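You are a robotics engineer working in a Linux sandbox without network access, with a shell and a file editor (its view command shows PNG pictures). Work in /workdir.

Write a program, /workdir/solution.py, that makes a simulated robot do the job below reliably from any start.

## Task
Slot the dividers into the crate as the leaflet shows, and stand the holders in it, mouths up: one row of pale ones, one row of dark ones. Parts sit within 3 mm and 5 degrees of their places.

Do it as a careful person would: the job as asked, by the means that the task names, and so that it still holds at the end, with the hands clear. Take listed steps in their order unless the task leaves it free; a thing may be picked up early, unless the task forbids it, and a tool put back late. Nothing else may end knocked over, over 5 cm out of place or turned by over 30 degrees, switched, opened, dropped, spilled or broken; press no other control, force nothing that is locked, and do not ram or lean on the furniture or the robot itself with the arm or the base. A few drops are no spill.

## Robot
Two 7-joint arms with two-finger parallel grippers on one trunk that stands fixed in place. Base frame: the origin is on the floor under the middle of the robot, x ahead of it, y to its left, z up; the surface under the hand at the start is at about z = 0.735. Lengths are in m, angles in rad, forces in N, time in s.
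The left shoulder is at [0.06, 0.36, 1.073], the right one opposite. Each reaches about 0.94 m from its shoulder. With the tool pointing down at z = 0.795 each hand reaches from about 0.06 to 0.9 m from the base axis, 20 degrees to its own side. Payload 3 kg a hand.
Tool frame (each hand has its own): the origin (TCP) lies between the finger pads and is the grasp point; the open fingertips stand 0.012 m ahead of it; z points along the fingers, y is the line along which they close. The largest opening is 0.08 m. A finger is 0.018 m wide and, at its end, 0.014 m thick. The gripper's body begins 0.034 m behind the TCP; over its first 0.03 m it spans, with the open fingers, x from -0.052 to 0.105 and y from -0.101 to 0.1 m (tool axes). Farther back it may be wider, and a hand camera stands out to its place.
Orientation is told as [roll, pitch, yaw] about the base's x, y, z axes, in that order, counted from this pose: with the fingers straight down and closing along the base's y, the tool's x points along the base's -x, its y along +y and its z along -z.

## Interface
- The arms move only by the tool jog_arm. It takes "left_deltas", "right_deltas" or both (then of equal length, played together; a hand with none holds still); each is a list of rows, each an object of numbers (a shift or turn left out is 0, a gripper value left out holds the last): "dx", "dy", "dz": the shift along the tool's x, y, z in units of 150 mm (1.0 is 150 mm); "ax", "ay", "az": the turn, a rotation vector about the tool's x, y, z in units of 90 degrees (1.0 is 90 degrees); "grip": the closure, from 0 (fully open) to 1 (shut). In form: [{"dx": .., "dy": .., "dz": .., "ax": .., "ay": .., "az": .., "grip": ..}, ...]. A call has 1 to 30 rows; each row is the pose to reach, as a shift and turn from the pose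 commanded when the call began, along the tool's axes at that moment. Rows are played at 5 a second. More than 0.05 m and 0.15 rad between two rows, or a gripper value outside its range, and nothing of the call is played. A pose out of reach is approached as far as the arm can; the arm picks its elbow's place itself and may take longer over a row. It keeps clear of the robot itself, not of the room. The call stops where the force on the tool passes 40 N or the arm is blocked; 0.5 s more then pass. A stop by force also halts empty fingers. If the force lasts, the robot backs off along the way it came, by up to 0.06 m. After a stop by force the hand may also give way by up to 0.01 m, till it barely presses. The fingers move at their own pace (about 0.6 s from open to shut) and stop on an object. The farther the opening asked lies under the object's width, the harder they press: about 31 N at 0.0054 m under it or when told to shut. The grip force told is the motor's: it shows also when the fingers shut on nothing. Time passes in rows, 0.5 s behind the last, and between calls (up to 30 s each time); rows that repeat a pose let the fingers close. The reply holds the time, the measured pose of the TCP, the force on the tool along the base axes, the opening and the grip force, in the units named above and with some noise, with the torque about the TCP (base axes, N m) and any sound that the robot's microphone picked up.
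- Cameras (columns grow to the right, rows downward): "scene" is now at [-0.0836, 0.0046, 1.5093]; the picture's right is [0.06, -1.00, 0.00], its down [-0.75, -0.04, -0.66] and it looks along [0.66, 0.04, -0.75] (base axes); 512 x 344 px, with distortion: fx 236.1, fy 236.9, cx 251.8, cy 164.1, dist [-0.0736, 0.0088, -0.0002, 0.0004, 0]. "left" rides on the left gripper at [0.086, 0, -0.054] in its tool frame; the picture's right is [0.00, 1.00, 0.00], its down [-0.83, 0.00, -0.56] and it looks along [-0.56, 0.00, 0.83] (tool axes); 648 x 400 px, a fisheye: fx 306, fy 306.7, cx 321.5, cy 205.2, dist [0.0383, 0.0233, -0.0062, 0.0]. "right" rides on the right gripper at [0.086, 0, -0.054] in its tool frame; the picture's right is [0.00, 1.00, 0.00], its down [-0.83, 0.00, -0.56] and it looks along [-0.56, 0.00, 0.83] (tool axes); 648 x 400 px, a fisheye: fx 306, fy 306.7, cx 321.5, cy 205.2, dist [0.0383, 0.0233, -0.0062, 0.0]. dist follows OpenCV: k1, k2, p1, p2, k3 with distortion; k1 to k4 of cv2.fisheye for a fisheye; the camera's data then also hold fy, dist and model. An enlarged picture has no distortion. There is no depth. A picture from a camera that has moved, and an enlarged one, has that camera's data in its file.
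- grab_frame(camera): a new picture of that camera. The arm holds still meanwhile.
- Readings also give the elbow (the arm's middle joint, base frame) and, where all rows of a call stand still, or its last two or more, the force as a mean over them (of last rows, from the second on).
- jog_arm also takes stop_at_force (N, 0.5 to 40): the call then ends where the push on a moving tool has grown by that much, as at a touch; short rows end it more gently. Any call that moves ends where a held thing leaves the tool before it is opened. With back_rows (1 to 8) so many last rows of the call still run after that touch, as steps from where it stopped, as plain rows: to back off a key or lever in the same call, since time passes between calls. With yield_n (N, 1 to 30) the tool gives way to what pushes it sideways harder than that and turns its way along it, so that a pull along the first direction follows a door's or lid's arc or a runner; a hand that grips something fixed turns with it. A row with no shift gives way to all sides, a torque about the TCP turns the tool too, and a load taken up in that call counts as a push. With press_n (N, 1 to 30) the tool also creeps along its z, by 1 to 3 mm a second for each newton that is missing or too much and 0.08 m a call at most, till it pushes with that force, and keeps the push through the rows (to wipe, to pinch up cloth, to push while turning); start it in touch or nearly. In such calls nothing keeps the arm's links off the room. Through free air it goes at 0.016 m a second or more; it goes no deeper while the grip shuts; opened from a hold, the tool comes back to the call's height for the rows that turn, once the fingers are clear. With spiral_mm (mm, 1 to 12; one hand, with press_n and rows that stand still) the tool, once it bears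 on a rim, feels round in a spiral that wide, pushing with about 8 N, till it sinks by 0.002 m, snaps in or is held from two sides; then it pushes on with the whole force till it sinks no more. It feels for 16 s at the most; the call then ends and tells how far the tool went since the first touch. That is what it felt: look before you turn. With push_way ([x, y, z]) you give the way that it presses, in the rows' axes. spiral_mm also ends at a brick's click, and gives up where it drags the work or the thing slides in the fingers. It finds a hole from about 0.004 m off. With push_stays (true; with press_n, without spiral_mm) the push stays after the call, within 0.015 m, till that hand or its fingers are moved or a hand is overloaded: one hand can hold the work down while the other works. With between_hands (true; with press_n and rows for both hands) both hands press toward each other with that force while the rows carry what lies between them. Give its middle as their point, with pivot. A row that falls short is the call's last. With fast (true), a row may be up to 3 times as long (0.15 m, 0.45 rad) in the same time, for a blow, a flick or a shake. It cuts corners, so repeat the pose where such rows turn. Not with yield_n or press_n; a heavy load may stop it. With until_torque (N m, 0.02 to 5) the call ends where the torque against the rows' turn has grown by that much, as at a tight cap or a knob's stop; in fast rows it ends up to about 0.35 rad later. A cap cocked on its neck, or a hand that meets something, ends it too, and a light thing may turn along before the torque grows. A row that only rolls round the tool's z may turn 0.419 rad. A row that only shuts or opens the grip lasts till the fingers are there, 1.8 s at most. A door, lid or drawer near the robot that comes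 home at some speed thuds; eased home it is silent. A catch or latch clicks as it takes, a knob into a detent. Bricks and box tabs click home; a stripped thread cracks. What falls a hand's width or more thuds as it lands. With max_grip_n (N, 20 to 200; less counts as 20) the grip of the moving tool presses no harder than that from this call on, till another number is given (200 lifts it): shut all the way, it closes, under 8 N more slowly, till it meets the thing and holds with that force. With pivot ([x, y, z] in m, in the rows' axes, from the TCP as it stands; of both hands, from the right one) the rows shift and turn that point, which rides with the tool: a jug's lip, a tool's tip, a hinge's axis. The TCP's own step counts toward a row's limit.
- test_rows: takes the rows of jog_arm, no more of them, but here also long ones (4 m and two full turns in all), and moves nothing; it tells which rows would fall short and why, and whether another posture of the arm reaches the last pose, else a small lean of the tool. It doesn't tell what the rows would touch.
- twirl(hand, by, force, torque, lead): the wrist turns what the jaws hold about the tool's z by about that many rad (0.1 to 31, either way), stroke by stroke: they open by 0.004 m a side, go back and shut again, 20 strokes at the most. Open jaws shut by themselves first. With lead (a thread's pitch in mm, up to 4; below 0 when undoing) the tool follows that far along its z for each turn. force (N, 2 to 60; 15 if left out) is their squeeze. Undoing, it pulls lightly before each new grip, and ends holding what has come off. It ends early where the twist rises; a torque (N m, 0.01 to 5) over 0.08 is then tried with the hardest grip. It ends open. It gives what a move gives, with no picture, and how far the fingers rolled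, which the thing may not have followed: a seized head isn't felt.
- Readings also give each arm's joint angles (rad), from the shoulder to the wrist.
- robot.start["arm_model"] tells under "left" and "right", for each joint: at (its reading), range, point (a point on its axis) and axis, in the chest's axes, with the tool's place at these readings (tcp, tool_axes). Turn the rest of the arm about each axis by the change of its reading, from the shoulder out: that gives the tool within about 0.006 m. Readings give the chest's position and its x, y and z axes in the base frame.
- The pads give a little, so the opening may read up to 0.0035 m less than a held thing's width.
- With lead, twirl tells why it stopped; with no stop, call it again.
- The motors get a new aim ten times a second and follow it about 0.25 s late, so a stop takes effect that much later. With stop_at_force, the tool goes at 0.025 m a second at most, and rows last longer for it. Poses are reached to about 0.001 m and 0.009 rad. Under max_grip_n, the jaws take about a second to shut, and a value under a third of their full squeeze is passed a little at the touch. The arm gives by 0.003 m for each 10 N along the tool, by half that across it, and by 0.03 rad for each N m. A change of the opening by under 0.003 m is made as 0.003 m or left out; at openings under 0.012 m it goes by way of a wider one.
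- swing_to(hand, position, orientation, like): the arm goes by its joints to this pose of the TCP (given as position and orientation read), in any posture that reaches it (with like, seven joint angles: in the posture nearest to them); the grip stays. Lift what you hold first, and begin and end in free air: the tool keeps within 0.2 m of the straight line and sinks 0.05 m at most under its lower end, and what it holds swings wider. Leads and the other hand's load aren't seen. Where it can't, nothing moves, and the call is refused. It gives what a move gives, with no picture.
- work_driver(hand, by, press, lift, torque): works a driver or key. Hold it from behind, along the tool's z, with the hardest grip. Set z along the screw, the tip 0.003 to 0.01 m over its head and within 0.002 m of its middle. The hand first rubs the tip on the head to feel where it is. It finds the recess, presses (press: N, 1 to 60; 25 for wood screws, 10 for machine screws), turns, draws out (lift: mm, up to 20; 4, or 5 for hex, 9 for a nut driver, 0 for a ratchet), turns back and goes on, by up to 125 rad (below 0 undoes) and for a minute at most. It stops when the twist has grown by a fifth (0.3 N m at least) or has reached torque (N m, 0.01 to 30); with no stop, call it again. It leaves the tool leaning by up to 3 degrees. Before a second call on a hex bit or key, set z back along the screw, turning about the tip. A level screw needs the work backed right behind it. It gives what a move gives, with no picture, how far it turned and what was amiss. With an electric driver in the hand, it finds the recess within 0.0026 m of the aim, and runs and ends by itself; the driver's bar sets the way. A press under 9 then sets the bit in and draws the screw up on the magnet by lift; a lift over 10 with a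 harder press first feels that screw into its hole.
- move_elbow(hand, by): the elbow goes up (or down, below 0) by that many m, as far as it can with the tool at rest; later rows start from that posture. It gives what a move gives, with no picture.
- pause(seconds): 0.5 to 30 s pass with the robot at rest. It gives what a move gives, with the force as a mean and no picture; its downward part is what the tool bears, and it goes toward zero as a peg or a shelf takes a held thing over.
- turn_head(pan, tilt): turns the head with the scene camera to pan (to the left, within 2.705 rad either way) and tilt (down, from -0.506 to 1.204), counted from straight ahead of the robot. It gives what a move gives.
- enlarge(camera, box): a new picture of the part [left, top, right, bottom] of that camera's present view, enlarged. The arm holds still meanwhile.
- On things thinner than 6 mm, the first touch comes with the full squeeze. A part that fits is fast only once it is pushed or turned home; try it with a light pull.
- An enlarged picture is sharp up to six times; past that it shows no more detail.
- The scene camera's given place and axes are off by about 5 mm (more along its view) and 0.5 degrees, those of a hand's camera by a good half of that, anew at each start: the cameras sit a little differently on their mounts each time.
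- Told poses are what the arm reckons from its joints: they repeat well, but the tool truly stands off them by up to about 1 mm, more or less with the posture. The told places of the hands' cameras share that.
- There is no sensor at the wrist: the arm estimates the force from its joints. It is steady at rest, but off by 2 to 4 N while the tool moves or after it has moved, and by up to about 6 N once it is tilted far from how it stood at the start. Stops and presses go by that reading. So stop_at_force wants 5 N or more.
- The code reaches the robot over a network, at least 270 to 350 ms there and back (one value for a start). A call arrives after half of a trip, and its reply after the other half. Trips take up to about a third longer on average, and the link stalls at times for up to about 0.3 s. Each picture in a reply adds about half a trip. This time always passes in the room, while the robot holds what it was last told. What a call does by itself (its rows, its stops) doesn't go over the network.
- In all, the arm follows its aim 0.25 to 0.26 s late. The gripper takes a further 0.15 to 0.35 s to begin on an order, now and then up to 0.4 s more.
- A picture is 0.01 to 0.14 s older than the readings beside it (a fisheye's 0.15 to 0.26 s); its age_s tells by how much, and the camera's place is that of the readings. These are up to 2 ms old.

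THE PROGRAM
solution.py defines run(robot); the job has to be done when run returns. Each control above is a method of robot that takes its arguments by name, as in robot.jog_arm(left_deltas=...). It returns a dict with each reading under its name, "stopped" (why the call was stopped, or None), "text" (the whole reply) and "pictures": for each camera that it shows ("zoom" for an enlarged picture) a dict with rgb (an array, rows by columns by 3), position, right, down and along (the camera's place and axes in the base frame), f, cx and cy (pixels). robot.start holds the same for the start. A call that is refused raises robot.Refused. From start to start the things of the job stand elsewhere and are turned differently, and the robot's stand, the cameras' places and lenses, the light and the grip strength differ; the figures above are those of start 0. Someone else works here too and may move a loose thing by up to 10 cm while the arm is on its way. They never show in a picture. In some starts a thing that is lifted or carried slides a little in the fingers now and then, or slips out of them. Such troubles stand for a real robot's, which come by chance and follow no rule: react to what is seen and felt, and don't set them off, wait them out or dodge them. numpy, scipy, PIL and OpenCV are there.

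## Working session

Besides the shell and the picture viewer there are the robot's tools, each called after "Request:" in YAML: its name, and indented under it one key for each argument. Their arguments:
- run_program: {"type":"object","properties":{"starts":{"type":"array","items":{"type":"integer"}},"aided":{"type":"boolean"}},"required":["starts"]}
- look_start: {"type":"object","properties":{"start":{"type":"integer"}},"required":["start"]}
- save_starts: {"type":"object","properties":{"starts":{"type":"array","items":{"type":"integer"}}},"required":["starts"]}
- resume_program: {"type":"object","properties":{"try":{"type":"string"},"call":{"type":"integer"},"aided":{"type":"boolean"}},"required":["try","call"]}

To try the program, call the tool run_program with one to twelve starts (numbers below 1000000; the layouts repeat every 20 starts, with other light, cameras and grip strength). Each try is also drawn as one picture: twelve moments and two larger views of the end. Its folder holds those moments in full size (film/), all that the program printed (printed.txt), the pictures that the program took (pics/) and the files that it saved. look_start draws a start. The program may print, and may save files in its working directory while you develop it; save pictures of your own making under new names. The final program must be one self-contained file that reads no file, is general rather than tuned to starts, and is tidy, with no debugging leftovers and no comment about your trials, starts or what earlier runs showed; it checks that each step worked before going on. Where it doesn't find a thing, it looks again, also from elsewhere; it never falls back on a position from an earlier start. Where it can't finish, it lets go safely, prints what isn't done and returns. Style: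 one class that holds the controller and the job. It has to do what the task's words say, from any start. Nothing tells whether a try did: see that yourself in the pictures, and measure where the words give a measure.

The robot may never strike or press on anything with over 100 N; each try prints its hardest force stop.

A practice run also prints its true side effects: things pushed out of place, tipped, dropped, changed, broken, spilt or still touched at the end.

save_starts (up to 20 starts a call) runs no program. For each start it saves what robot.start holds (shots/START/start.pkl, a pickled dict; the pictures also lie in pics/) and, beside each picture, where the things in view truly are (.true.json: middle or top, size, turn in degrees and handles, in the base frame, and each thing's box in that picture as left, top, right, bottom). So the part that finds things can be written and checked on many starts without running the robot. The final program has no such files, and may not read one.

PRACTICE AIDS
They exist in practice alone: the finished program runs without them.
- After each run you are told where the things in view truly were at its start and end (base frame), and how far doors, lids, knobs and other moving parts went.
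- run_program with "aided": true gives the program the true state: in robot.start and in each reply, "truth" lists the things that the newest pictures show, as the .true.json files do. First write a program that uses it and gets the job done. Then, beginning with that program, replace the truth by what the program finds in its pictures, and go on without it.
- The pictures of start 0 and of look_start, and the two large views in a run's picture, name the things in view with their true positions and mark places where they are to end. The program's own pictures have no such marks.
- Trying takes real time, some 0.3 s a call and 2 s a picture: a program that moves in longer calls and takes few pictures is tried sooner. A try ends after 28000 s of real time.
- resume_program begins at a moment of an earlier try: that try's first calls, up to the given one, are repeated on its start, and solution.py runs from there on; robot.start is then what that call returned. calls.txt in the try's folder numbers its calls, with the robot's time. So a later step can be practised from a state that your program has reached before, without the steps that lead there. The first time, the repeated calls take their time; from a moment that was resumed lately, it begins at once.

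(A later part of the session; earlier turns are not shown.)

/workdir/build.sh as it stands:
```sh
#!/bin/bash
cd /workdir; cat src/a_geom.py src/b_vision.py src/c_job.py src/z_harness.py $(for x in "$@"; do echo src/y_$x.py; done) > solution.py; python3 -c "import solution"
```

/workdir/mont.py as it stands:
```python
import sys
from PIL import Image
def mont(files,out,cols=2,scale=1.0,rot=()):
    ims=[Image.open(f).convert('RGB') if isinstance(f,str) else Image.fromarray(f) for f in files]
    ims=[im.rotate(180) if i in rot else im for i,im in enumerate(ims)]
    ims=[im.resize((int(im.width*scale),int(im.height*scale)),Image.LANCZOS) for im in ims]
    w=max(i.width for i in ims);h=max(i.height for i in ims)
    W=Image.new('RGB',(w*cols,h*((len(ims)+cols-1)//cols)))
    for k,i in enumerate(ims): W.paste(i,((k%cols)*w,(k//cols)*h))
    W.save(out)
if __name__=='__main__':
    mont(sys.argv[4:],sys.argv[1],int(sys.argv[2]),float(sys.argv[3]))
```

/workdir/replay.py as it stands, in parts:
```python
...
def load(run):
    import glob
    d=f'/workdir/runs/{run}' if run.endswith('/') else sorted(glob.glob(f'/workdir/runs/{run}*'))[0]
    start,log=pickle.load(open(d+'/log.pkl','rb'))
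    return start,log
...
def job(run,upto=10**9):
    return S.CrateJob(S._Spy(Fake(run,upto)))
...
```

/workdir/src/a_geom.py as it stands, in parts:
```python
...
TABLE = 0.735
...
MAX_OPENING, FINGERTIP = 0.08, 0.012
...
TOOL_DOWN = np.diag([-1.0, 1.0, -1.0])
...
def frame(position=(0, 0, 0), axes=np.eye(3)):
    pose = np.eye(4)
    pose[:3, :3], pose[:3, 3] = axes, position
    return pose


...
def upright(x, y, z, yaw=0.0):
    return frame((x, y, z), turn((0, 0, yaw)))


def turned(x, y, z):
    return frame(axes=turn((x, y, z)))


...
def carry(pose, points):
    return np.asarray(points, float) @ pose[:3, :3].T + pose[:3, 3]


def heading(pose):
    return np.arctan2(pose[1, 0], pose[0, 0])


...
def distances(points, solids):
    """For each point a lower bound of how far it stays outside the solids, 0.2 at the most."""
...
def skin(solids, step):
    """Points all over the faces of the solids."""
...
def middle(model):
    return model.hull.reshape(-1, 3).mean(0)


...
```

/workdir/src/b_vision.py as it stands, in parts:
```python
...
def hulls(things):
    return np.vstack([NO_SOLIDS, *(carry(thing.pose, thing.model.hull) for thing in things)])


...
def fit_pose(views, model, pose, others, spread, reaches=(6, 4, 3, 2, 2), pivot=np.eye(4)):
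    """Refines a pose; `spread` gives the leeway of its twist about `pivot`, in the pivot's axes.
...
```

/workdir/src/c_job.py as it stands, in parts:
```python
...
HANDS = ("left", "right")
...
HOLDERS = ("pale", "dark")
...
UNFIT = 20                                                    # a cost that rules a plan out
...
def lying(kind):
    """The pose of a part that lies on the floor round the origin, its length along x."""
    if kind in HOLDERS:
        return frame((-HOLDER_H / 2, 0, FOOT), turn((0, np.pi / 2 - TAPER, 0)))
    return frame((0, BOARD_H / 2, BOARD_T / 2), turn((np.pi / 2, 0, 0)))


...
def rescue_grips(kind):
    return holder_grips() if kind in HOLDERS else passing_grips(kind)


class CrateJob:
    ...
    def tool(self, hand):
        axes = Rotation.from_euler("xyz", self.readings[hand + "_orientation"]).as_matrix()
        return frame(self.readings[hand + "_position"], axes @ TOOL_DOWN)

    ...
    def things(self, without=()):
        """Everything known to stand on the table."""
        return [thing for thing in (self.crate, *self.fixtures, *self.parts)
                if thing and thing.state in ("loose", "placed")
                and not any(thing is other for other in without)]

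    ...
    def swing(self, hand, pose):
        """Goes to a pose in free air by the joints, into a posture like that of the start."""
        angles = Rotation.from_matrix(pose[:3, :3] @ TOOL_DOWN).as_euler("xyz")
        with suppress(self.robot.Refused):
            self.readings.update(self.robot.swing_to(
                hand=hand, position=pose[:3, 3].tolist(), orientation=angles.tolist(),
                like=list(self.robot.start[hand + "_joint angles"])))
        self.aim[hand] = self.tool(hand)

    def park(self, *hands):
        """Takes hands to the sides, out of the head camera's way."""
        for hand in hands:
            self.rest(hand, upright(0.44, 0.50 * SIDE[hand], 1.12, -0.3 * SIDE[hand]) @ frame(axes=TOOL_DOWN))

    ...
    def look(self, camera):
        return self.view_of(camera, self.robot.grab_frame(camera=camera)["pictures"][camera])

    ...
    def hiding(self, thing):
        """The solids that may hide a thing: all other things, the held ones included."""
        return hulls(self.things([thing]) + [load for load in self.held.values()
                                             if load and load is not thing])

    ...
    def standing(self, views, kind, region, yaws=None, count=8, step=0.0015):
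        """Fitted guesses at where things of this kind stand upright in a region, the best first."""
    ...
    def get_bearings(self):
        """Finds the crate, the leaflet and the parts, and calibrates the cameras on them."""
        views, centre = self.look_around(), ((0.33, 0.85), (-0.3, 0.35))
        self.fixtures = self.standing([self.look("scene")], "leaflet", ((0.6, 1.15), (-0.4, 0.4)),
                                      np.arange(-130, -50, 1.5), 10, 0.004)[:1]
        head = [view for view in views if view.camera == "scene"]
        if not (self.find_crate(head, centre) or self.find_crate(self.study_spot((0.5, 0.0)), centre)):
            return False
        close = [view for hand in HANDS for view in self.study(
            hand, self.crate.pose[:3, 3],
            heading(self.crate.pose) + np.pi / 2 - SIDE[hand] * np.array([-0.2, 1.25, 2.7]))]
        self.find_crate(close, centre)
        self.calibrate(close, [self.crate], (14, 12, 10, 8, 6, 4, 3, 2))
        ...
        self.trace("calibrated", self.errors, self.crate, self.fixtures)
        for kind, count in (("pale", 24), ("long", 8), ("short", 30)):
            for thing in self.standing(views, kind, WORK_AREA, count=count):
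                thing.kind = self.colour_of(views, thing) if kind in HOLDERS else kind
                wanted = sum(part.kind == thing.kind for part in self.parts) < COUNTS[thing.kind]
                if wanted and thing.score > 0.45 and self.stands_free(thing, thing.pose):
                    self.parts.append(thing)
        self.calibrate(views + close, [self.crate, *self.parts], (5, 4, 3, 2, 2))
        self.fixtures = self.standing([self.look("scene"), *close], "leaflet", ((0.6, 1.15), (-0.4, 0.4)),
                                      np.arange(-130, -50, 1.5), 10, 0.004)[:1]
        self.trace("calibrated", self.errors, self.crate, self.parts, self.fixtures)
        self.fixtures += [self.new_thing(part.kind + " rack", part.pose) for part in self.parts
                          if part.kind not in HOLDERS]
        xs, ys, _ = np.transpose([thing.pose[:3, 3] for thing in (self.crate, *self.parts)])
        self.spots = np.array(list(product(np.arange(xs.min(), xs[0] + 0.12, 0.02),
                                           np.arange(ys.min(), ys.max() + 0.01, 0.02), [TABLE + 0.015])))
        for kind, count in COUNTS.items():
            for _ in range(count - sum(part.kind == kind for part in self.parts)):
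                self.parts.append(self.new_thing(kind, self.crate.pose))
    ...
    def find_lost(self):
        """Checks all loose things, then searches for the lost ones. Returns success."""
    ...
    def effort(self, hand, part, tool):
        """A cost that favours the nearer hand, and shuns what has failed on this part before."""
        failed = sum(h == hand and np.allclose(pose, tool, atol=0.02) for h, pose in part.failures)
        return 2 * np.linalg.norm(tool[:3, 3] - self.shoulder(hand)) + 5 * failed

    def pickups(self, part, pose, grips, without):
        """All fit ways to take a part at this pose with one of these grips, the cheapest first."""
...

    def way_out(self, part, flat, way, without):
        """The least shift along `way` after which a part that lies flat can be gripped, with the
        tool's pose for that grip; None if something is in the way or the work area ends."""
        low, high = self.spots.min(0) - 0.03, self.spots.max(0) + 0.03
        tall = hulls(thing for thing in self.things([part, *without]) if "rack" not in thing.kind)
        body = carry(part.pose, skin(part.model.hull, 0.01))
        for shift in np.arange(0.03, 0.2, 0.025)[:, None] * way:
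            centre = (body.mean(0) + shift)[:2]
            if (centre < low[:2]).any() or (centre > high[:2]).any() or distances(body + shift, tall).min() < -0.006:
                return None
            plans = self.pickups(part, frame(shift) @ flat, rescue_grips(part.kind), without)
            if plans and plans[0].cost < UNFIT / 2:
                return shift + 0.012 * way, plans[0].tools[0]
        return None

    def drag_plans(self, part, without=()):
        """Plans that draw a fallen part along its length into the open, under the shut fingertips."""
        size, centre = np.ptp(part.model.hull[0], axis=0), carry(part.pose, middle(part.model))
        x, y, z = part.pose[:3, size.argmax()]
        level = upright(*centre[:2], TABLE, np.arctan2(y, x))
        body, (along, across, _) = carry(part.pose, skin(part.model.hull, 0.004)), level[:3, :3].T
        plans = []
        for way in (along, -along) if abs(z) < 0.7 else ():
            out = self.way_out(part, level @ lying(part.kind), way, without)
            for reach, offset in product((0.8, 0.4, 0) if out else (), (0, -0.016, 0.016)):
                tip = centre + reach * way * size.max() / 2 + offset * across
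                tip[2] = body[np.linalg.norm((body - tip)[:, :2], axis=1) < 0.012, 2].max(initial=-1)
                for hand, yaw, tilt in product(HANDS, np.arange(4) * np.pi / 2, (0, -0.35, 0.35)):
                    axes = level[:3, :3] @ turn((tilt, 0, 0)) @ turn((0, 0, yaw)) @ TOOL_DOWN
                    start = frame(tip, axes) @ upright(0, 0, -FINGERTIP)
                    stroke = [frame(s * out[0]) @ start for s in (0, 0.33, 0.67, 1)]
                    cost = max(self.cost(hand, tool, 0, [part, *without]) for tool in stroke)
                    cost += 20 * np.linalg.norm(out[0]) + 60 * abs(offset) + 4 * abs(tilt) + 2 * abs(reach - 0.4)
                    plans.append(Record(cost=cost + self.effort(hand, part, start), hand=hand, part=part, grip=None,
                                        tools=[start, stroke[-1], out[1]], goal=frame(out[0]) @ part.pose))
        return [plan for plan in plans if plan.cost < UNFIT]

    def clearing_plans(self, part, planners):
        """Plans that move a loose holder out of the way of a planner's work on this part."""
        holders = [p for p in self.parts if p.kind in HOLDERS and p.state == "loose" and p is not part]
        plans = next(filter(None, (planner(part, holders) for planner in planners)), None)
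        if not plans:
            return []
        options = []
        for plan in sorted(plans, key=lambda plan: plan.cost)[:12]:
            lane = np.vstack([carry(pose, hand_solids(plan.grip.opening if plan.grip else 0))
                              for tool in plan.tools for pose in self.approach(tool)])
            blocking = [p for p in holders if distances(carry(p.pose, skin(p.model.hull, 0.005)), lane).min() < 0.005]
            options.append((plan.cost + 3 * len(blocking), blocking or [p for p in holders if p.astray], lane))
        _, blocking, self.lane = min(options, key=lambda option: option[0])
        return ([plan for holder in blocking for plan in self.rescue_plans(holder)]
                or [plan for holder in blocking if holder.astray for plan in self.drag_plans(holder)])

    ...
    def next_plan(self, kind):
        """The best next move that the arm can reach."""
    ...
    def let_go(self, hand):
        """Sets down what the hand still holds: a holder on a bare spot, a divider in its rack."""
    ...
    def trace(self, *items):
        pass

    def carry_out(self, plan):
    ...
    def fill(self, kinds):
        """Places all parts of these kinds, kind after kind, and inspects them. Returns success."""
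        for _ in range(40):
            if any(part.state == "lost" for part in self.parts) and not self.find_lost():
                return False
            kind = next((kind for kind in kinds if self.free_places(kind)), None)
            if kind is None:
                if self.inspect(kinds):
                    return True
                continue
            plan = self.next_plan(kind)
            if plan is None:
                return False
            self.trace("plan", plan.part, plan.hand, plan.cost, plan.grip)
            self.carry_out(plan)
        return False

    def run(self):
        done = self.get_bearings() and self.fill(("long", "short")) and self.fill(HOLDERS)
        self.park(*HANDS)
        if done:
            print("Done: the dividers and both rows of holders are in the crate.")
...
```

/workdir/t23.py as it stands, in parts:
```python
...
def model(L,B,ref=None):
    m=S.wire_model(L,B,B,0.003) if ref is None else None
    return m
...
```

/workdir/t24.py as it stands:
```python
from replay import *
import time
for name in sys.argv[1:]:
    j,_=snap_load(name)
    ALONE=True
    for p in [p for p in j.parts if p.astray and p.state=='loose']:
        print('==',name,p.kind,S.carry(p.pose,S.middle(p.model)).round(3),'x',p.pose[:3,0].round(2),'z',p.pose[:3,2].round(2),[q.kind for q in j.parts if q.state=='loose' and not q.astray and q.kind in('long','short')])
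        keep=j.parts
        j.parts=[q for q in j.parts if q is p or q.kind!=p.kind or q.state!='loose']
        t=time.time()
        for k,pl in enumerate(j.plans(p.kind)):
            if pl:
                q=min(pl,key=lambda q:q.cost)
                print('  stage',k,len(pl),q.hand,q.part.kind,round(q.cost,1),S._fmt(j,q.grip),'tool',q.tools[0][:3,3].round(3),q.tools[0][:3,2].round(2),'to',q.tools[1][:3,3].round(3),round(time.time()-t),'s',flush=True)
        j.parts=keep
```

```bash
cd /workdir && python3 - <<'E'
def rep(a,b,cnt=1):
    global s
    assert s.count(a)==cnt,(s.count(a),a)
    s=s.replace(a,b)
p='src/c_job.py'; s=open(p).read()
rep('''        self.fixtures = self.standing([self.look("scene"), *close], "leaflet", ((0.6, 1.15), (-0.4, 0.4)),
                                      np.arange(-130, -50, 1.5), 10, 0.004)[:1]
''','''        for leaflet in self.fixtures:
            leaflet.pose = fit_pose([overview, *views], leaflet.model, leaflet.pose, self.hiding(leaflet),
                                    (0.02, 0.02, 0, 0, 0, 0.05), (20, 14, 8, 5, 3, 2)).pose
''')
rep('''        self.fixtures = self.standing([self.look("scene")], "leaflet", ((0.6, 1.15), (-0.4, 0.4)),
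''','''        overview = self.look("scene")
        self.fixtures = self.standing([overview], "leaflet", ((0.6, 1.15), (-0.4, 0.4)),
''')
open(p,'w').write(s)
E
./build.sh; cat t9.py | head -30; cat > t31.py <<'E'
from replay import *
import io,contextlib,json,glob
for run in sys.argv[1:]:
    j=job(run+'/')
    with contextlib.redirect_stdout(io.StringIO()): j.get_bearings()
    s=int(run.split('start')[1])%20
    d=json.load(open(glob.glob(f'/workdir/shots/{s}/pics/*scene*.true.json')[0])); d=d if isinstance(d,list) else d.get('things',d)
    print(run,j.fixtures[0].pose[:2,3].round(3),round(np.degrees(S.heading(j.fixtures[0].pose)),1),[(t['centre'],t['yaw']) for t in d if 'leaf' in t['name']],flush=True)
E
export OPENBLAS_NUM_THREADS=1; python3 t31.py 016_start25 016_start3 016_start38 & python3 t31.py 016_start6 016_start11 016_start16; wait
```

```text
from replay import *
import sys,time,io,contextlib
for run in sys.argv[1:]:
    j=job(run,35); t=time.time()
    buf=io.StringIO()
    with contextlib.redirect_stdout(buf):
        j.get_bearings()
    allt=list(j.robot.start['truth'])
    for l in j.robot.r.log[:35]: allt+=l[2].get('truth',[])
    E=[]
    for p in [j.crate]+j.parts:
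        kind,pose=p.kind,p.pose
        c=S.carry(pose,(0,0,S._HH[kind])); tt=min((t for t in allt if t['name']==S._NAMES[kind]),key=lambda t:np.linalg.norm(c-t['centre']))
        E.append([*(c-tt['centre'])[:2]*1000,S.wrap(np.degrees(S.heading(pose))-tt['yaw'],90 if kind in S.HOLDERS else 180)])
    E=np.array(E); print(run,round(time.time()-t),[p.state for p in j.parts].count('loose'),'min score %.2f'%min(p.score for p in j.parts),'crate',E[0].round(1),'mean',E[1:].mean(0).round(1),'max',np.abs(E[1:]).max(0).round(1),[l.split('pads')[1] for l in buf.getvalue().split('\n') if 'pads' in l][-1][:13],{k[0]:np.round(e*1000,1).tolist() for k,e in j.errors.items() if k=="scene"},flush=True)
    pickle.dump((j.errors,j.crate.pose,[(p.kind,p.pose) for p in j.parts],[(p.kind,p.pose) for p in j.fixtures]),open(f'/tmp/cal_{run}.pkl','wb'))
016_start6 [0.802 0.04 ] -84.7 [([0.798, 0.038, 0.868], -85.0)]
016_start25 [ 0.826 -0.064] -82.6 [([0.821, -0.065, 0.868], -83.0)]
016_start11 [ 0.876 -0.116] -90.9 [([0.87, -0.117, 0.868], -91.0)]
016_start3 [0.946 0.112] -88.0 []
016_start16 [ 0.848 -0.037] -80.7 [([0.843, -0.037, 0.868], -81.0)]
016_start38 [0.893 0.134] -84.8 []
```

```bash
cd /workdir && python3 - <<'E'
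def rep(a,b,cnt=1):
    global s
    assert s.count(a)==cnt,(s.count(a),a)
    s=s.replace(a,b)
p='src/c_job.py'; s=open(p).read()
a=s.index('    def way_out('); b=s.index('    def clearing_plans(')
s=s[:a]+'''    def way_out(self, part, flat, way, without):
        """The least shift along `way` after which a part that lies flat can be gripped, with the
        tool's pose for that grip; None if something is in the way or the work area ends."""
        low, high = self.spots.min(0) - 0.03, self.spots.max(0) + 0.03
        solids = hulls(self.things([part, *without]))
        body = carry(part.pose, skin(part.model.hull, 0.01))
        for shift in np.arange(0.02, 0.2, 0.02)[:, None] * way:
            centre = (body.mean(0) + shift)[:2]
            if (centre < low[:2]).any() or (centre > high[:2]).any() or distances(body + shift, solids).min() < -0.006:
                return None
            plans = self.pickups(part, frame(shift) @ flat, rescue_grips(part.kind), without)
            if plans and plans[0].cost < UNFIT / 2:
                return shift + 0.012 * way, plans[0].tools[0]
        return None

    def drag_plans(self, part, without=()):
        """Plans that draw a fallen part into the open under the shut fingertips, along its length
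        if they can."""
        size, centre = np.ptp(part.model.hull[0], axis=0), carry(part.pose, middle(part.model))
        x, y, z = part.pose[:3, size.argmax()]
        level = upright(*centre[:2], TABLE, np.arctan2(y, x))
        body, plans = carry(part.pose, skin(part.model.hull, 0.004)), []
        for angles in ((0, 180), (90, 270), (30, 150, 210, 330)) if abs(z) < 0.7 else ():
            for angle in np.radians(angles):
                out = self.way_out(part, level @ lying(part.kind), (level @ turned(0, 0, angle))[:3, 0], without)
                for reach, offset in product((0.8, 0.4, 0) if out else (), (0, -0.016, 0.016)):
                    tip = carry(level, (reach * np.cos(angle) * size.max() / 2, offset, 0))
                    tip[2] = body[np.linalg.norm((body - tip)[:, :2], axis=1) < 0.012, 2].max(initial=-1)
                    plans += self.strokes(part, frame(tip, level[:3, :3]), *out,
                                          60 * abs(offset) + 2 * abs(reach - 0.4), without)
            if plans:
                break
        return plans

    def strokes(self, part, spot, shift, then, extra, without):
        """All fit ways to press the fingertips on a spot of a part and draw it along by `shift`."""
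        plans = []
        for hand, yaw, tilt in product(HANDS, np.arange(4) * np.pi / 2, (0, -0.35, 0.35)):
            start = spot @ turned(tilt, 0, 0) @ turned(0, 0, yaw) @ frame(axes=TOOL_DOWN) @ upright(0, 0, -FINGERTIP)
            stroke = [frame(s * shift) @ start for s in (0, 0.33, 0.67, 1)]
            cost = max(self.cost(hand, tool, 0, [part, *without]) for tool in stroke)
            cost += extra + 20 * np.linalg.norm(shift) + 4 * abs(tilt) + self.effort(hand, part, start)
            if cost < UNFIT:
                plans.append(Record(cost=cost, hand=hand, part=part, grip=None,
                                    tools=[start, stroke[-1], then], goal=frame(shift) @ part.pose))
        return plans

'''+s[b:]
open(p,'w').write(s)
E
./build.sh; ls runs/016_start11 runs/016_start16 | grep snap | tr '\n' ' '; cp runs/016_start16/snap_403.pkl tmp/snap_a.pkl; cp runs/016_start11/$(ls runs/016_start11 | grep snap | sort -t_ -k2 -n | tail -1) tmp/snap_b.pkl; cp runs/016_start16/snap_339.pkl tmp/snap_c.pkl 2>/dev/null;  cp runs/016_start25/snap_104.pkl tmp/snap_d.pkl; export OPENBLAS_NUM_THREADS=1; (timeout 560 python3 t24.py a d > tmp/a.txt 2>&1 &) ; timeout 560 python3 t24.py b ; cat tmp/a.txt
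```

```text
snap_127.pkl snap_179.pkl snap_201.pkl snap_233.pkl snap_48.pkl snap_69.pkl snap_94.pkl snap_105.pkl snap_114.pkl snap_135.pkl snap_144.pkl snap_165.pkl snap_236.pkl snap_257.pkl snap_290.pkl snap_323.pkl snap_340.pkl snap_348.pkl snap_368.pkl snap_381.pkl snap_403.pkl snap_48.pkl snap_69.pkl snap_87.pkl == b short [ 0.55  -0.179  0.737] x [-0.97  0.23 -0.  ] z [ 0.23  0.97 -0.01] ['short']
  stage 2 24 right dark 1.7 grip[[0.0, -31.0, 100.0] z[0.0, 0.05, -1.0] w5 sk0.0] tool [ 0.65  -0.133  0.836] [ 0.04  0.02 -1.  ] to [ 0.383 -0.293  0.836] 4 s
  stage 5 25 right short 6.5 None tool [ 0.521 -0.188  0.753] [ 0.  0. -1.] to [ 0.375 -0.231  0.753] 54 s
  stage 6 24 right dark 1.7 grip[[0.0, -31.0, 100.0] z[0.0, 0.05, -1.0] w5 sk0.0] tool [ 0.65  -0.133  0.836] [ 0.04  0.02 -1.  ] to [ 0.383 -0.293  0.836] 60 s
== a short [ 0.638 -0.117  0.741] x [-0.86 -0.51  0.03] z [-0.51  0.86 -0.05] []
  stage 5 24 right short 4.4 None tool [ 0.646 -0.131  0.758] [ 0.  0. -1.] to [ 0.662 -0.159  0.758] 20 s
  stage 6 24 left dark 1.4 grip[[0.0, -31.0, 100.0] z[0.0, 0.05, -1.0] w5 sk0.0] tool [ 0.363 -0.156  0.836] [ 0.03 -0.03 -1.  ] to [0.545 0.351 0.836] 29 s
== d long [ 0.4   -0.101  0.737] x [-0.03 -1.   -0.  ] z [-1.    0.03 -0.  ] ['short', 'short', 'short']
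  stage 5 32 right long 4.9 None tool [ 0.4   -0.101  0.752] [ 0.  0. -1.] to [ 0.402 -0.01   0.752] 12 s
```

```bash
cd /workdir && python3 - <<'E'
def rep(a,b,cnt=1):
    global s
    assert s.count(a)==cnt,(s.count(a),a)
    s=s.replace(a,b)
p='src/c_job.py'; s=open(p).read()
rep('''                like=list(self.robot.start[hand + "_joint angles"])))
        self.aim[hand] = self.tool(hand)
''','''                like=list(self.robot.start[hand + "_joint angles"])))
            self.aim[hand] = pose if np.allclose(self.tool(hand), pose, atol=0.02) else self.tool(hand)
''')
rep('''            plan = self.next_plan(kind)
            if plan is None:
                return False
            self.trace("plan", plan.part, plan.hand, plan.cost, plan.grip)
            self.carry_out(plan)
        return False

    def run(self):
        done = self.get_bearings() and self.fill(("long", "short")) and self.fill(HOLDERS)
        self.park(*HANDS)
''','''            plan = self.next_plan(kind) or self.find_lost() and self.next_plan(kind)
            if not plan:
                return False
            self.trace("plan", plan.part, plan.hand, plan.cost, plan.grip)
            self.carry_out(plan)
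        return False

    def run(self):
        try:
            done = self.get_bearings() and self.fill(("long", "short")) and self.fill(HOLDERS)
        except self.robot.Refused as refusal:
            print("The robot refused a call:", refusal)
            done = False
        for hand in HANDS:
            with suppress(self.robot.Refused):
                self.let_go(hand)
                self.park(hand)
''')
open(p,'w').write(s)
E
cat > make_final.py <<'E'
import re,ast
s=''.join(open(f'/workdir/src/{n}.py').read() for n in ('a_geom','b_vision','c_job'))
tree=ast.parse(s); drop=set()
for n in ast.walk(tree):
    if isinstance(n,ast.Expr) and isinstance(n.value,ast.Call) and getattr(n.value.func,'attr','')=='trace': drop|=set(range(n.lineno,n.end_lineno+1))
    if isinstance(n,ast.FunctionDef) and n.name=='trace': drop|=set(range(n.lineno,n.end_lineno+2))
s=''.join(l for k,l in enumerate(s.splitlines(True),1) if k not in drop).rstrip()+'\n'
assert 'trace' not in s
open('/workdir/solution.py','w').write(s); compile(s,'s','exec'); print(len(s.splitlines()),'lines, longest',max(map(len,s.splitlines())))
E
tail -c 300 src/a_geom.py | cat -A | tail -4; tail -3 src/b_vision.py | cat -A; python3 make_final.py; ./build.sh
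```

```text
PADS = {side: pad_model(side) for side in (-1, 1)}$
TABLE_TOP = block((0.1, 1.3), (-1, 1), (TABLE - 0.2, TABLE - GRAZE))$
$
$
    return np.median(colours, 0) if len(colours) else np.zeros(3)$
$
$
1783 lines, longest 119
```

Request:
run_program:
  starts: [40,41,42,43,44,45]

```text
start 40: the program ran to its end; ended at 832 s after 455 calls; force stops 0; side effects: none; picture: runs/017_start40/film.png
truly, at the start (base frame, m): carrying crate middle [0.64, -0.001, 0.77], turned 111.0 degrees; long divider middle [0.435, 0.0, 0.772], turned -90.0 degrees; short divider middle [0.64, -0.25, 0.772], turned 0.0 degrees; short divider middle [0.64, -0.305, 0.772], turned 0.0 degrees; short divider middle [0.64, -0.36, 0.772], turned 0.0 degrees; bare holder middle [0.427, 0.214, 0.794], turned 177.0 degrees; bare holder middle [0.555, 0.38, 0.794], turned -85.0 degrees; bare holder middle [0.668, 0.295, 0.794], turned -74.0 degrees; bare holder middle [0.482, -0.383, 0.794], turned 92.0 degrees; stained holder middle [0.45, 0.396, 0.794], turned -168.0 degrees; stained holder middle [0.545, 0.258, 0.794], turned 15.0 degrees; stained holder middle [0.801, 0.392, 0.794], turned -6.0 degrees; stained holder middle [0.504, -0.289, 0.794], turned -84.0 degrees
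truly, at the end (base frame, m): carrying crate middle [0.64, -0.001, 0.77], turned 111.0 degrees; long divider middle [0.64, -0.001, 0.772], turned -70.0 degrees; short divider middle [0.64, 0.0, 0.772], turned -159.0 degrees; short divider middle [0.614, 0.071, 0.772], turned -159.0 degrees; bare holder middle [0.636, 0.119, 0.802], turned 111.0 degrees; bare holder middle [0.69, -0.023, 0.802], turned -159.0 degrees; bare holder middle [0.662, 0.048, 0.802], turned -69.0 degrees; bare holder middle [0.716, -0.094, 0.802], turned 111.0 degrees; stained holder middle [0.565, 0.092, 0.802], turned 111.0 degrees; stained holder middle [0.592, 0.022, 0.802], turned 21.0 degrees; stained holder middle [0.618, -0.048, 0.802], turned 21.0 degrees; stained holder middle [0.645, -0.121, 0.802], turned -69.0 degrees

start 41: the program ran to its end; ended at 677 s after 388 calls; force stops 0; side effects: none; picture: runs/017_start41/film.png
truly, at the start (base frame, m): carrying crate middle [0.534, 0.105, 0.77], turned -78.0 degrees; long divider middle [0.385, 0.1, 0.772], turned -90.0 degrees; short divider middle [0.59, -0.15, 0.772], turned 0.0 degrees; short divider middle [0.59, -0.205, 0.772], turned 0.0 degrees; short divider middle [0.59, -0.26, 0.772], turned 0.0 degrees; bare holder middle [0.382, 0.415, 0.794], turned -55.0 degrees; bare holder middle [0.591, 0.5, 0.794], turned -144.0 degrees; bare holder middle [0.684, 0.37, 0.794], turned -87.0 degrees; bare holder middle [0.643, -0.358, 0.794], turned 32.0 degrees; stained holder middle [0.387, 0.573, 0.794], turned 71.0 degrees; stained holder middle [0.558, 0.39, 0.794], turned -71.0 degrees; stained holder middle [0.714, 0.473, 0.794], turned 28.0 degrees; stained holder middle [0.385,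 -0.22, 0.794], turned -137.0 degrees
truly, at the end (base frame, m): carrying crate middle [0.534, 0.105, 0.77], turned -78.0 degrees; long divider middle [0.534, 0.105, 0.772], turned -78.0 degrees; short divider middle [0.534, 0.105, 0.772], turned 12.0 degrees; short divider middle [0.55, 0.031, 0.772], turned 12.0 degrees; short divider middle [0.519, 0.18, 0.772], turned 12.0 degrees; bare holder middle [0.547, 0.225, 0.802], turned -78.0 degrees; bare holder middle [0.565, 0.15, 0.802], turned -168.0 degrees; bare holder middle [0.58, 0.075, 0.802], turned -78.0 degrees; bare holder middle [0.595, 0.001, 0.802], turned 102.0 degrees; stained holder middle [0.474, 0.21, 0.802], turned 12.0 degrees; stained holder middle [0.489, 0.135, 0.802], turned -78.0 degrees; stained holder middle [0.506, 0.061, 0.802], turned 12.0 degrees; stained holder middle [0.521, -0.014, 0.802], turned -78.0 degrees

start 42: the program ran to its end; ended at 773 s after 429 calls; force stops 0; side effects: none; picture: runs/017_start42/film.png
truly, at the start (base frame, m): carrying crate middle [0.537, -0.025, 0.77], turned -97.0 degrees; long divider middle [0.385, 0.0, 0.772], turned -90.0 degrees; short divider middle [0.59, -0.25, 0.772], turned 0.0 degrees; short divider middle [0.59, -0.305, 0.772], turned 0.0 degrees; short divider middle [0.59, -0.36, 0.772], turned 0.0 degrees; bare holder middle [0.4, 0.257, 0.794], turned 28.0 degrees; bare holder middle [0.504, 0.406, 0.794], turned -14.0 degrees; bare holder middle [0.621, 0.355, 0.794], turned -107.0 degrees; bare holder middle [0.437, -0.394, 0.794], turned 26.0 degrees; stained holder middle [0.393, 0.376, 0.794], turned 15.0 degrees; stained holder middle [0.611, 0.224, 0.794], turned -60.0 degrees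; stained holder middle [0.726, 0.391, 0.794], turned -22.0 degrees; stained holder middle [0.427, -0.279, 0.794], turned -14.0 degrees
truly, at the end (base frame, m): carrying crate middle [0.537, -0.025, 0.77], turned -97.0 degrees; long divider middle [0.537, -0.025, 0.772], turned -97.0 degrees; short divider middle [0.527, -0.1, 0.772], turned 173.0 degrees; short divider middle [0.536, -0.025, 0.772], turned -7.0 degrees; short divider middle [0.546, 0.051, 0.772], turned 173.0 degrees; bare holder middle [0.589, 0.084, 0.802], turned 83.0 degrees; bare holder middle [0.578, 0.008, 0.802], turned -7.0 degrees; bare holder middle [0.561, -0.143, 0.802], turned -97.0 degrees; bare holder middle [0.571, -0.068, 0.802], turned -7.0 degrees; stained holder middle [0.513, 0.092, 0.802], turned -97.0 degrees; stained holder middle [0.503, 0.018, 0.802], turned -7.0 degrees; stained holder middle [0.495, -0.058, 0.802], turned -7.0 degrees; stained holder middle [0.486, -0.133, 0.802], turned 173.0 degrees

start 43: the program ran to its end; ended at 710 s after 388 calls; force stops 0; side effects: none; picture: runs/017_start43/film.png
truly, at the start (base frame, m): carrying crate middle [0.646, 0.077, 0.77], turned -78.0 degrees; long divider middle [0.435, 0.1, 0.772], turned -90.0 degrees; short divider middle [0.64, -0.15, 0.772], turned 0.0 degrees; short divider middle [0.64, -0.205, 0.772], turned 0.0 degrees; short divider middle [0.64, -0.26, 0.772], turned 0.0 degrees; bare holder middle [0.568, 0.329, 0.794], turned -168.0 degrees; bare holder middle [0.589, 0.484, 0.794], turned 74.0 degrees; bare holder middle [0.67, 0.333, 0.794], turned 12.0 degrees; bare holder middle [0.459, -0.345, 0.794], turned -157.0 degrees; stained holder middle [0.456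, 0.581, 0.794], turned -78.0 degrees; stained holder middle [0.435, 0.43, 0.794], turned -32.0 degrees; stained holder middle [0.724, 0.499, 0.794], turned 163.0 degrees; stained holder middle [0.456, -0.157, 0.794], turned 95.0 degrees
truly, at the end (base frame, m): carrying crate middle [0.646, 0.077, 0.77], turned -78.0 degrees; long divider middle [0.647, 0.077, 0.772], turned -78.0 degrees; short divider middle [0.631, 0.152, 0.772], turned 12.0 degrees; short divider middle [0.647, 0.077, 0.772], turned 12.0 degrees; bare holder middle [0.66, 0.197, 0.802], turned -168.0 degrees; bare holder middle [0.676, 0.123, 0.802], turned 11.0 degrees; bare holder middle [0.692, 0.048, 0.802], turned 12.0 degrees; bare holder middle [0.708, -0.027, 0.802], turned -78.0 degrees; stained holder middle [0.601, 0.107, 0.802], turned -78.0 degrees; stained holder middle [0.585, 0.181, 0.802], turned -78.0 degrees; stained holder middle [0.617, 0.033, 0.802], turned -168.0 degrees; stained holder middle [0.634, -0.042, 0.802], turned 102.0 degrees

start 44: the program ran to its end; ended at 1032 s after 518 calls; force stops 0; side effects: none; picture: runs/017_start44/film.png
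truly, at the start (base frame, m): carrying crate middle [0.601, 0.077, 0.77], turned -75.0 degrees; long divider middle [0.385, 0.1, 0.772], turned -90.0 degrees; short divider middle [0.59, -0.15, 0.772], turned 0.0 degrees; short divider middle [0.59, -0.205, 0.772], turned 0.0 degrees; short divider middle [0.59, -0.26, 0.772], turned 0.0 degrees; bare holder middle [0.429, 0.374, 0.794], turned -12.0 degrees; bare holder middle [0.568, 0.56, 0.794], turned -97.0 degrees; bare holder middle [0.736, 0.359, 0.794], turned -71.0 degrees; bare holder middle [0.428, -0.226, 0.794], turned -14.0 degrees; stained holder middle [0.453, 0.567, 0.794], turned 108.0 degrees; stained holder middle [0.628, 0.341, 0.794], turned -165.0 degrees; stained holder middle [0.731, 0.476, 0.794], turned 34.0 degrees; stained holder middle [0.404, -0.111, 0.794], turned -2.0 degrees; leaflet middle [0.872, 0.008, 0.868], turned -93.0 degrees
truly, at the end (base frame, m): carrying crate middle [0.601, 0.077, 0.77], turned -75.0 degrees; long divider middle [0.602, 0.077, 0.772], turned -75.0 degrees; short divider middle [0.622, 0.004, 0.772], turned 15.0 degrees; short divider middle [0.602, 0.078, 0.772], turned -165.0 degrees; short divider middle [0.582, 0.151, 0.772], turned -165.0 degrees; bare holder middle [0.608, 0.198, 0.802], turned -75.0 degrees; bare holder middle [0.649, 0.051, 0.802], turned -165.0 degrees; bare holder middle [0.669, -0.023, 0.802], turned -165.0 degrees; bare holder middle [0.629, 0.124, 0.802], turned 15.0 degrees; stained holder middle [0.535, 0.178, 0.802], turned 105.0 degrees; stained holder middle [0.555, 0.103, 0.802], turned -165.0 degrees; stained holder middle [0.575, 0.03, 0.802], turned 16.0 degrees; stained holder middle [0.596, -0.042, 0.802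], turned 15.0 degrees

start 45: the program ran to its end; ended at 759 s after 406 calls; force stops 0; side effects: none; picture: runs/017_start45/film.png
truly, at the start (base frame, m): carrying crate middle [0.525, -0.098, 0.77], turned -91.0 degrees; long divider middle [0.335, -0.1, 0.772], turned -90.0 degrees; short divider middle [0.54, -0.35, 0.772], turned 0.0 degrees; short divider middle [0.54, -0.405, 0.772], turned 0.0 degrees; short divider middle [0.54, -0.46, 0.772], turned 0.0 degrees; bare holder middle [0.364, 0.204, 0.794], turned 98.0 degrees; bare holder middle [0.555, 0.256, 0.794], turned 66.0 degrees; bare holder middle [0.579, 0.141, 0.794], turned -172.0 degrees; bare holder middle [0.421, -0.541, 0.794], turned -168.0 degrees; stained holder middle [0.358, 0.361, 0.794], turned -78.0 degrees; stained holder middle [0.466, 0.138, 0.794], turned -80.0 degrees; stained holder middle [0.693, 0.283, 0.794], turned -65.0 degrees; stained holder middle [0.374, -0.356, 0.794], turned 99.0 degrees; leaflet middle [0.821, -0.066, 0.868], turned -83.0 degrees; work gloves middle [0.853, 0.348, 0.748], turned -78.0 degrees
truly, at the end (base frame, m): carrying crate middle [0.525, -0.098, 0.77], turned -91.0 degrees; long divider middle [0.525, -0.098, 0.772], turned -91.0 degrees; short divider middle [0.526, -0.022, 0.772], turned -1.0 degrees; bare holder middle [0.565, 0.015, 0.802], turned -1.0 degrees; bare holder middle [0.565, -0.061, 0.802], turned -1.0 degrees; bare holder middle [0.562, -0.136, 0.802], turned -91.0 degrees; bare holder middle [0.562, -0.213, 0.802], turned -91.0 degrees; stained holder middle [0.488, -0.06, 0.802], turned 178.0 degrees; stained holder middle [0.486, -0.135, 0.802], turned -91.0 degrees; stained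 holder middle [0.485, -0.211, 0.802], turned -91.0 degrees; stained holder middle [0.49, 0.017, 0.802], turned -1.0 degrees
```

```bash
cd /workdir; ls runs/017_start40; for s in 40 41 42 43 44 45; do echo "=== $s"; grep -E "fallen|standing|lost|TEXT|real|Done|Not done" runs/017_start${s}/printed.txt | sed -E 's/, /,/g' | cut -c1-170 | head -20; done; tail -3 runs/017_start40/calls.txt | cut -c1-300
```

```text
calls.txt
cases.pkl
film
film.png
log.pkl
pics
printed.txt
solution.py
=== 40
   [142] TEXT ['stopped in row 9 (right hand): the held thing left the tool']
[142 278s] lost short(0.641,-0.359,0.831 y-179.8 l0.3 s0.69) 0.0000
[154 292s] standing short(0.641,-0.358,0.772 y-0.0 l0.0 s0.69)
[210 390s] standing pale(0.433,0.278,0.794 y85.3 l0.0 s0.85)
   [235] TEXT ['left hand out of reach,approached as far as the arm can: row 1']
   [290] TEXT ['left hand would fall short: row 6,7 (row 6: joint 1 at its end (1 is at the shoulder); short by 0.012 m and 0.035 rad; another posture of the arm reaches 
   [291] TEXT ['left hand would fall short: row 6,7 (row 6: joint 1 at its end (1 is at the shoulder); short by 0.039 m and 0.105 rad; another posture of the arm reaches 
   [304] TEXT ['stopped in row 16 (left hand): the held thing left the tool']
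[304 569s] lost pale(0.427,0.236,0.872 y90.1 l0.6 s0.70) 0.0000
   [307] TEXT ['left hand out of reach,approached as far as the arm can: row 1']
[316 581s] standing pale(0.457,0.233,0.794 y11.8 l0.0 s0.85)
Done: the dividers and both rows of holders are in the crate.
real 1388 cpu 105 calls 455
=== 41
Done: the dividers and both rows of holders are in the crate.
real 1214 cpu 94 calls 388
=== 42
   [104] TEXT ['right hand would fall short: row 5,6,7,8 (row 5: joint 7 at its end (1 is at the shoulder); short by 0.003 m and 0.367 rad; another posture of the arm rea
   [105] TEXT ['right hand would fall short: row 5,6,7,8 (row 5: joint 7 at its end (1 is at the shoulder); short by 0.003 m and 0.262 rad; another posture of the arm rea
   [106] TEXT ['right hand would fall short: row 5,6,7,8 (row 5: joint 7 at its end (1 is at the shoulder); short by 0.004 m and 0.401 rad; another posture of the arm rea
   [107] TEXT ['right hand would fall short: row 5,6,7,8 (row 5: joint 7 at its end (1 is at the shoulder); short by 0.003 m and 0.279 rad; another posture of the arm rea
   [108] TEXT ['right hand would fall short: row 5,6,7,8 (row 5: joint 2,7 at its end (1 is at the shoulder); short by 0.003 m and 0.401 rad; another posture of the arm r
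   [109] TEXT ['right hand would fall short: row 5,6,7,8 (row 5: joint 2,7 at its end (1 is at the shoulder); short by 0.003 m and 0.297 rad; another posture of the arm r
   [158] TEXT ['right hand would fall short: row 5,6,7,8,9 (row 5: joint 2,7 at its end (1 is at the shoulder); short by 0.002 m and 0.244 rad; another posture of the arm
   [159] TEXT ['right hand would fall short: row 5,6,7,8,9 (row 5: joint 7 at its end (1 is at the shoulder); short by 0.004 m and 0.279 rad; another posture of the arm r
   [160] TEXT ['right hand would fall short: row 5,6,7,8,9 (row 5: joint 7 at its end (1 is at the shoulder); short by 0.004 m and 0.297 rad; another posture of the arm r
Done: the dividers and both rows of holders are in the crate.
real 1435 cpu 104 calls 429
=== 43
   [194] TEXT ['left hand out of reach,approached as far as the arm can: row 1']
   [388] TEXT ['right hand out of reach,approached as far as the arm can: row 1']
Done: the dividers and both rows of holders are in the crate.
real 1296 cpu 97 calls 388
=== 44
   [194] TEXT ['left hand out of reach,approached as far as the arm can: row 1']
   [203] TEXT ['heard: thud','stopped in row 8 (right hand): the held thing left the tool']
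[204 410s] lost pale(0.439,-0.217,0.940 y-102.8 l0.2 s0.76) 0.0000
   [207] TEXT ['left hand out of reach,approached as far as the arm can: row 1']
[226 459s] fallen pale(0.332,-0.199,0.766 y156.8 l86.7 s0.76) fit[s0.78 n796 e[0.3,0.1,0.2,2.1,4.8,3.3]]
   [228] TEXT ['right hand would fall short: row 7,8,9,10,11 (row 7: joint 4 at its end (1 is at the shoulder); short by 0.026 m and 0.0 rad; another posture of the arm r
   [229] TEXT ['right hand would fall short: row 7,8 (row 7: joint 2,4 at its end (1 is at the shoulder); short by 0.045 m and 0.0 rad; another posture of the arm reaches
   [230] TEXT ['right hand would fall short: row 7,8 (row 7: joint 2,4 at its end (1 is at the shoulder); short by 0.034 m and 0.017 rad; another posture of the arm reach
   [231] TEXT ['right hand would fall short: row 7,8,9,10,11 (row 7: joint 4 at its end (1 is at the shoulder); short by 0.016 m and 0.0 rad; another posture of the arm r
   [232] TEXT ["right hand would fall short: row 4,5,6,7,8 (row 4: the arm would meet the robot's body; short by 0.033 m and 0.175 rad; another posture of the arm reaches
   [233] TEXT ['right hand would fall short: row 2,3,4,5 (row 2: joint 2,4 at its end (1 is at the shoulder); short by 0.231 m and 0.436 rad; another posture of the arm r
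   [234] TEXT ["right hand would fall short: row 4,5,6,7 (row 4: the arm would meet the robot's body; short by 0.115 m and 0.646 rad; another posture of the arm reaches t
   [235] TEXT ['right hand would fall short: row 2,3,4 (row 2: joint 2,4 at its end (1 is at the shoulder); short by 0.178 m and 0.297 rad; another posture of the arm rea
   [236] TEXT ['right hand would fall short: row 4,5 (row 4: joint 2,4 at its end (1 is at the shoulder); short by 0.066 m and 0.367 rad; another posture of the arm reach
Done: the dividers and both rows of holders are in the crate.
real 1712 cpu 157 calls 518
=== 45
   [95] TEXT ['right hand would fall short: row 4,5,6,7 (row 4: joint 2,7 at its end (1 is at the shoulder); short by 0.001 m and 0.244 rad; another posture of the arm re
   [96] TEXT ['right hand would fall short: row 4,5,6 (row 4: joint 7 at its end (1 is at the shoulder); short by 0.001 m and 0.14 rad; another posture of the arm reaches
   [97] TEXT ['right hand would fall short: row 4,5,6,7 (row 4: joint 2,7 at its end (1 is at the shoulder); short by 0.002 m and 0.262 rad; another posture of the arm re
   [98] TEXT ['right hand would fall short: row 4,5,6 (row 4: joint 2,7 at its end (1 is at the shoulder); short by 0.001 m and 0.157 rad; another posture of the arm reac
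   [99] TEXT ['right hand would fall short: row 4,5,6,7 (row 4: joint 7 at its end (1 is at the shoulder); short by 0.003 m and 0.279 rad; another posture of the arm reac
   [100] TEXT ['right hand would fall short: row 4,5,6 (row 4: joint 7 at its end (1 is at the shoulder); short by 0.003 m and 0.175 rad; another posture of the arm reach
Done: the dividers and both rows of holders are in the crate.
real 1390 cpu 99 calls 406
453 822.6 s grab_frame
454 827.6 s jog_arm
455 831.5 s jog_arm
```

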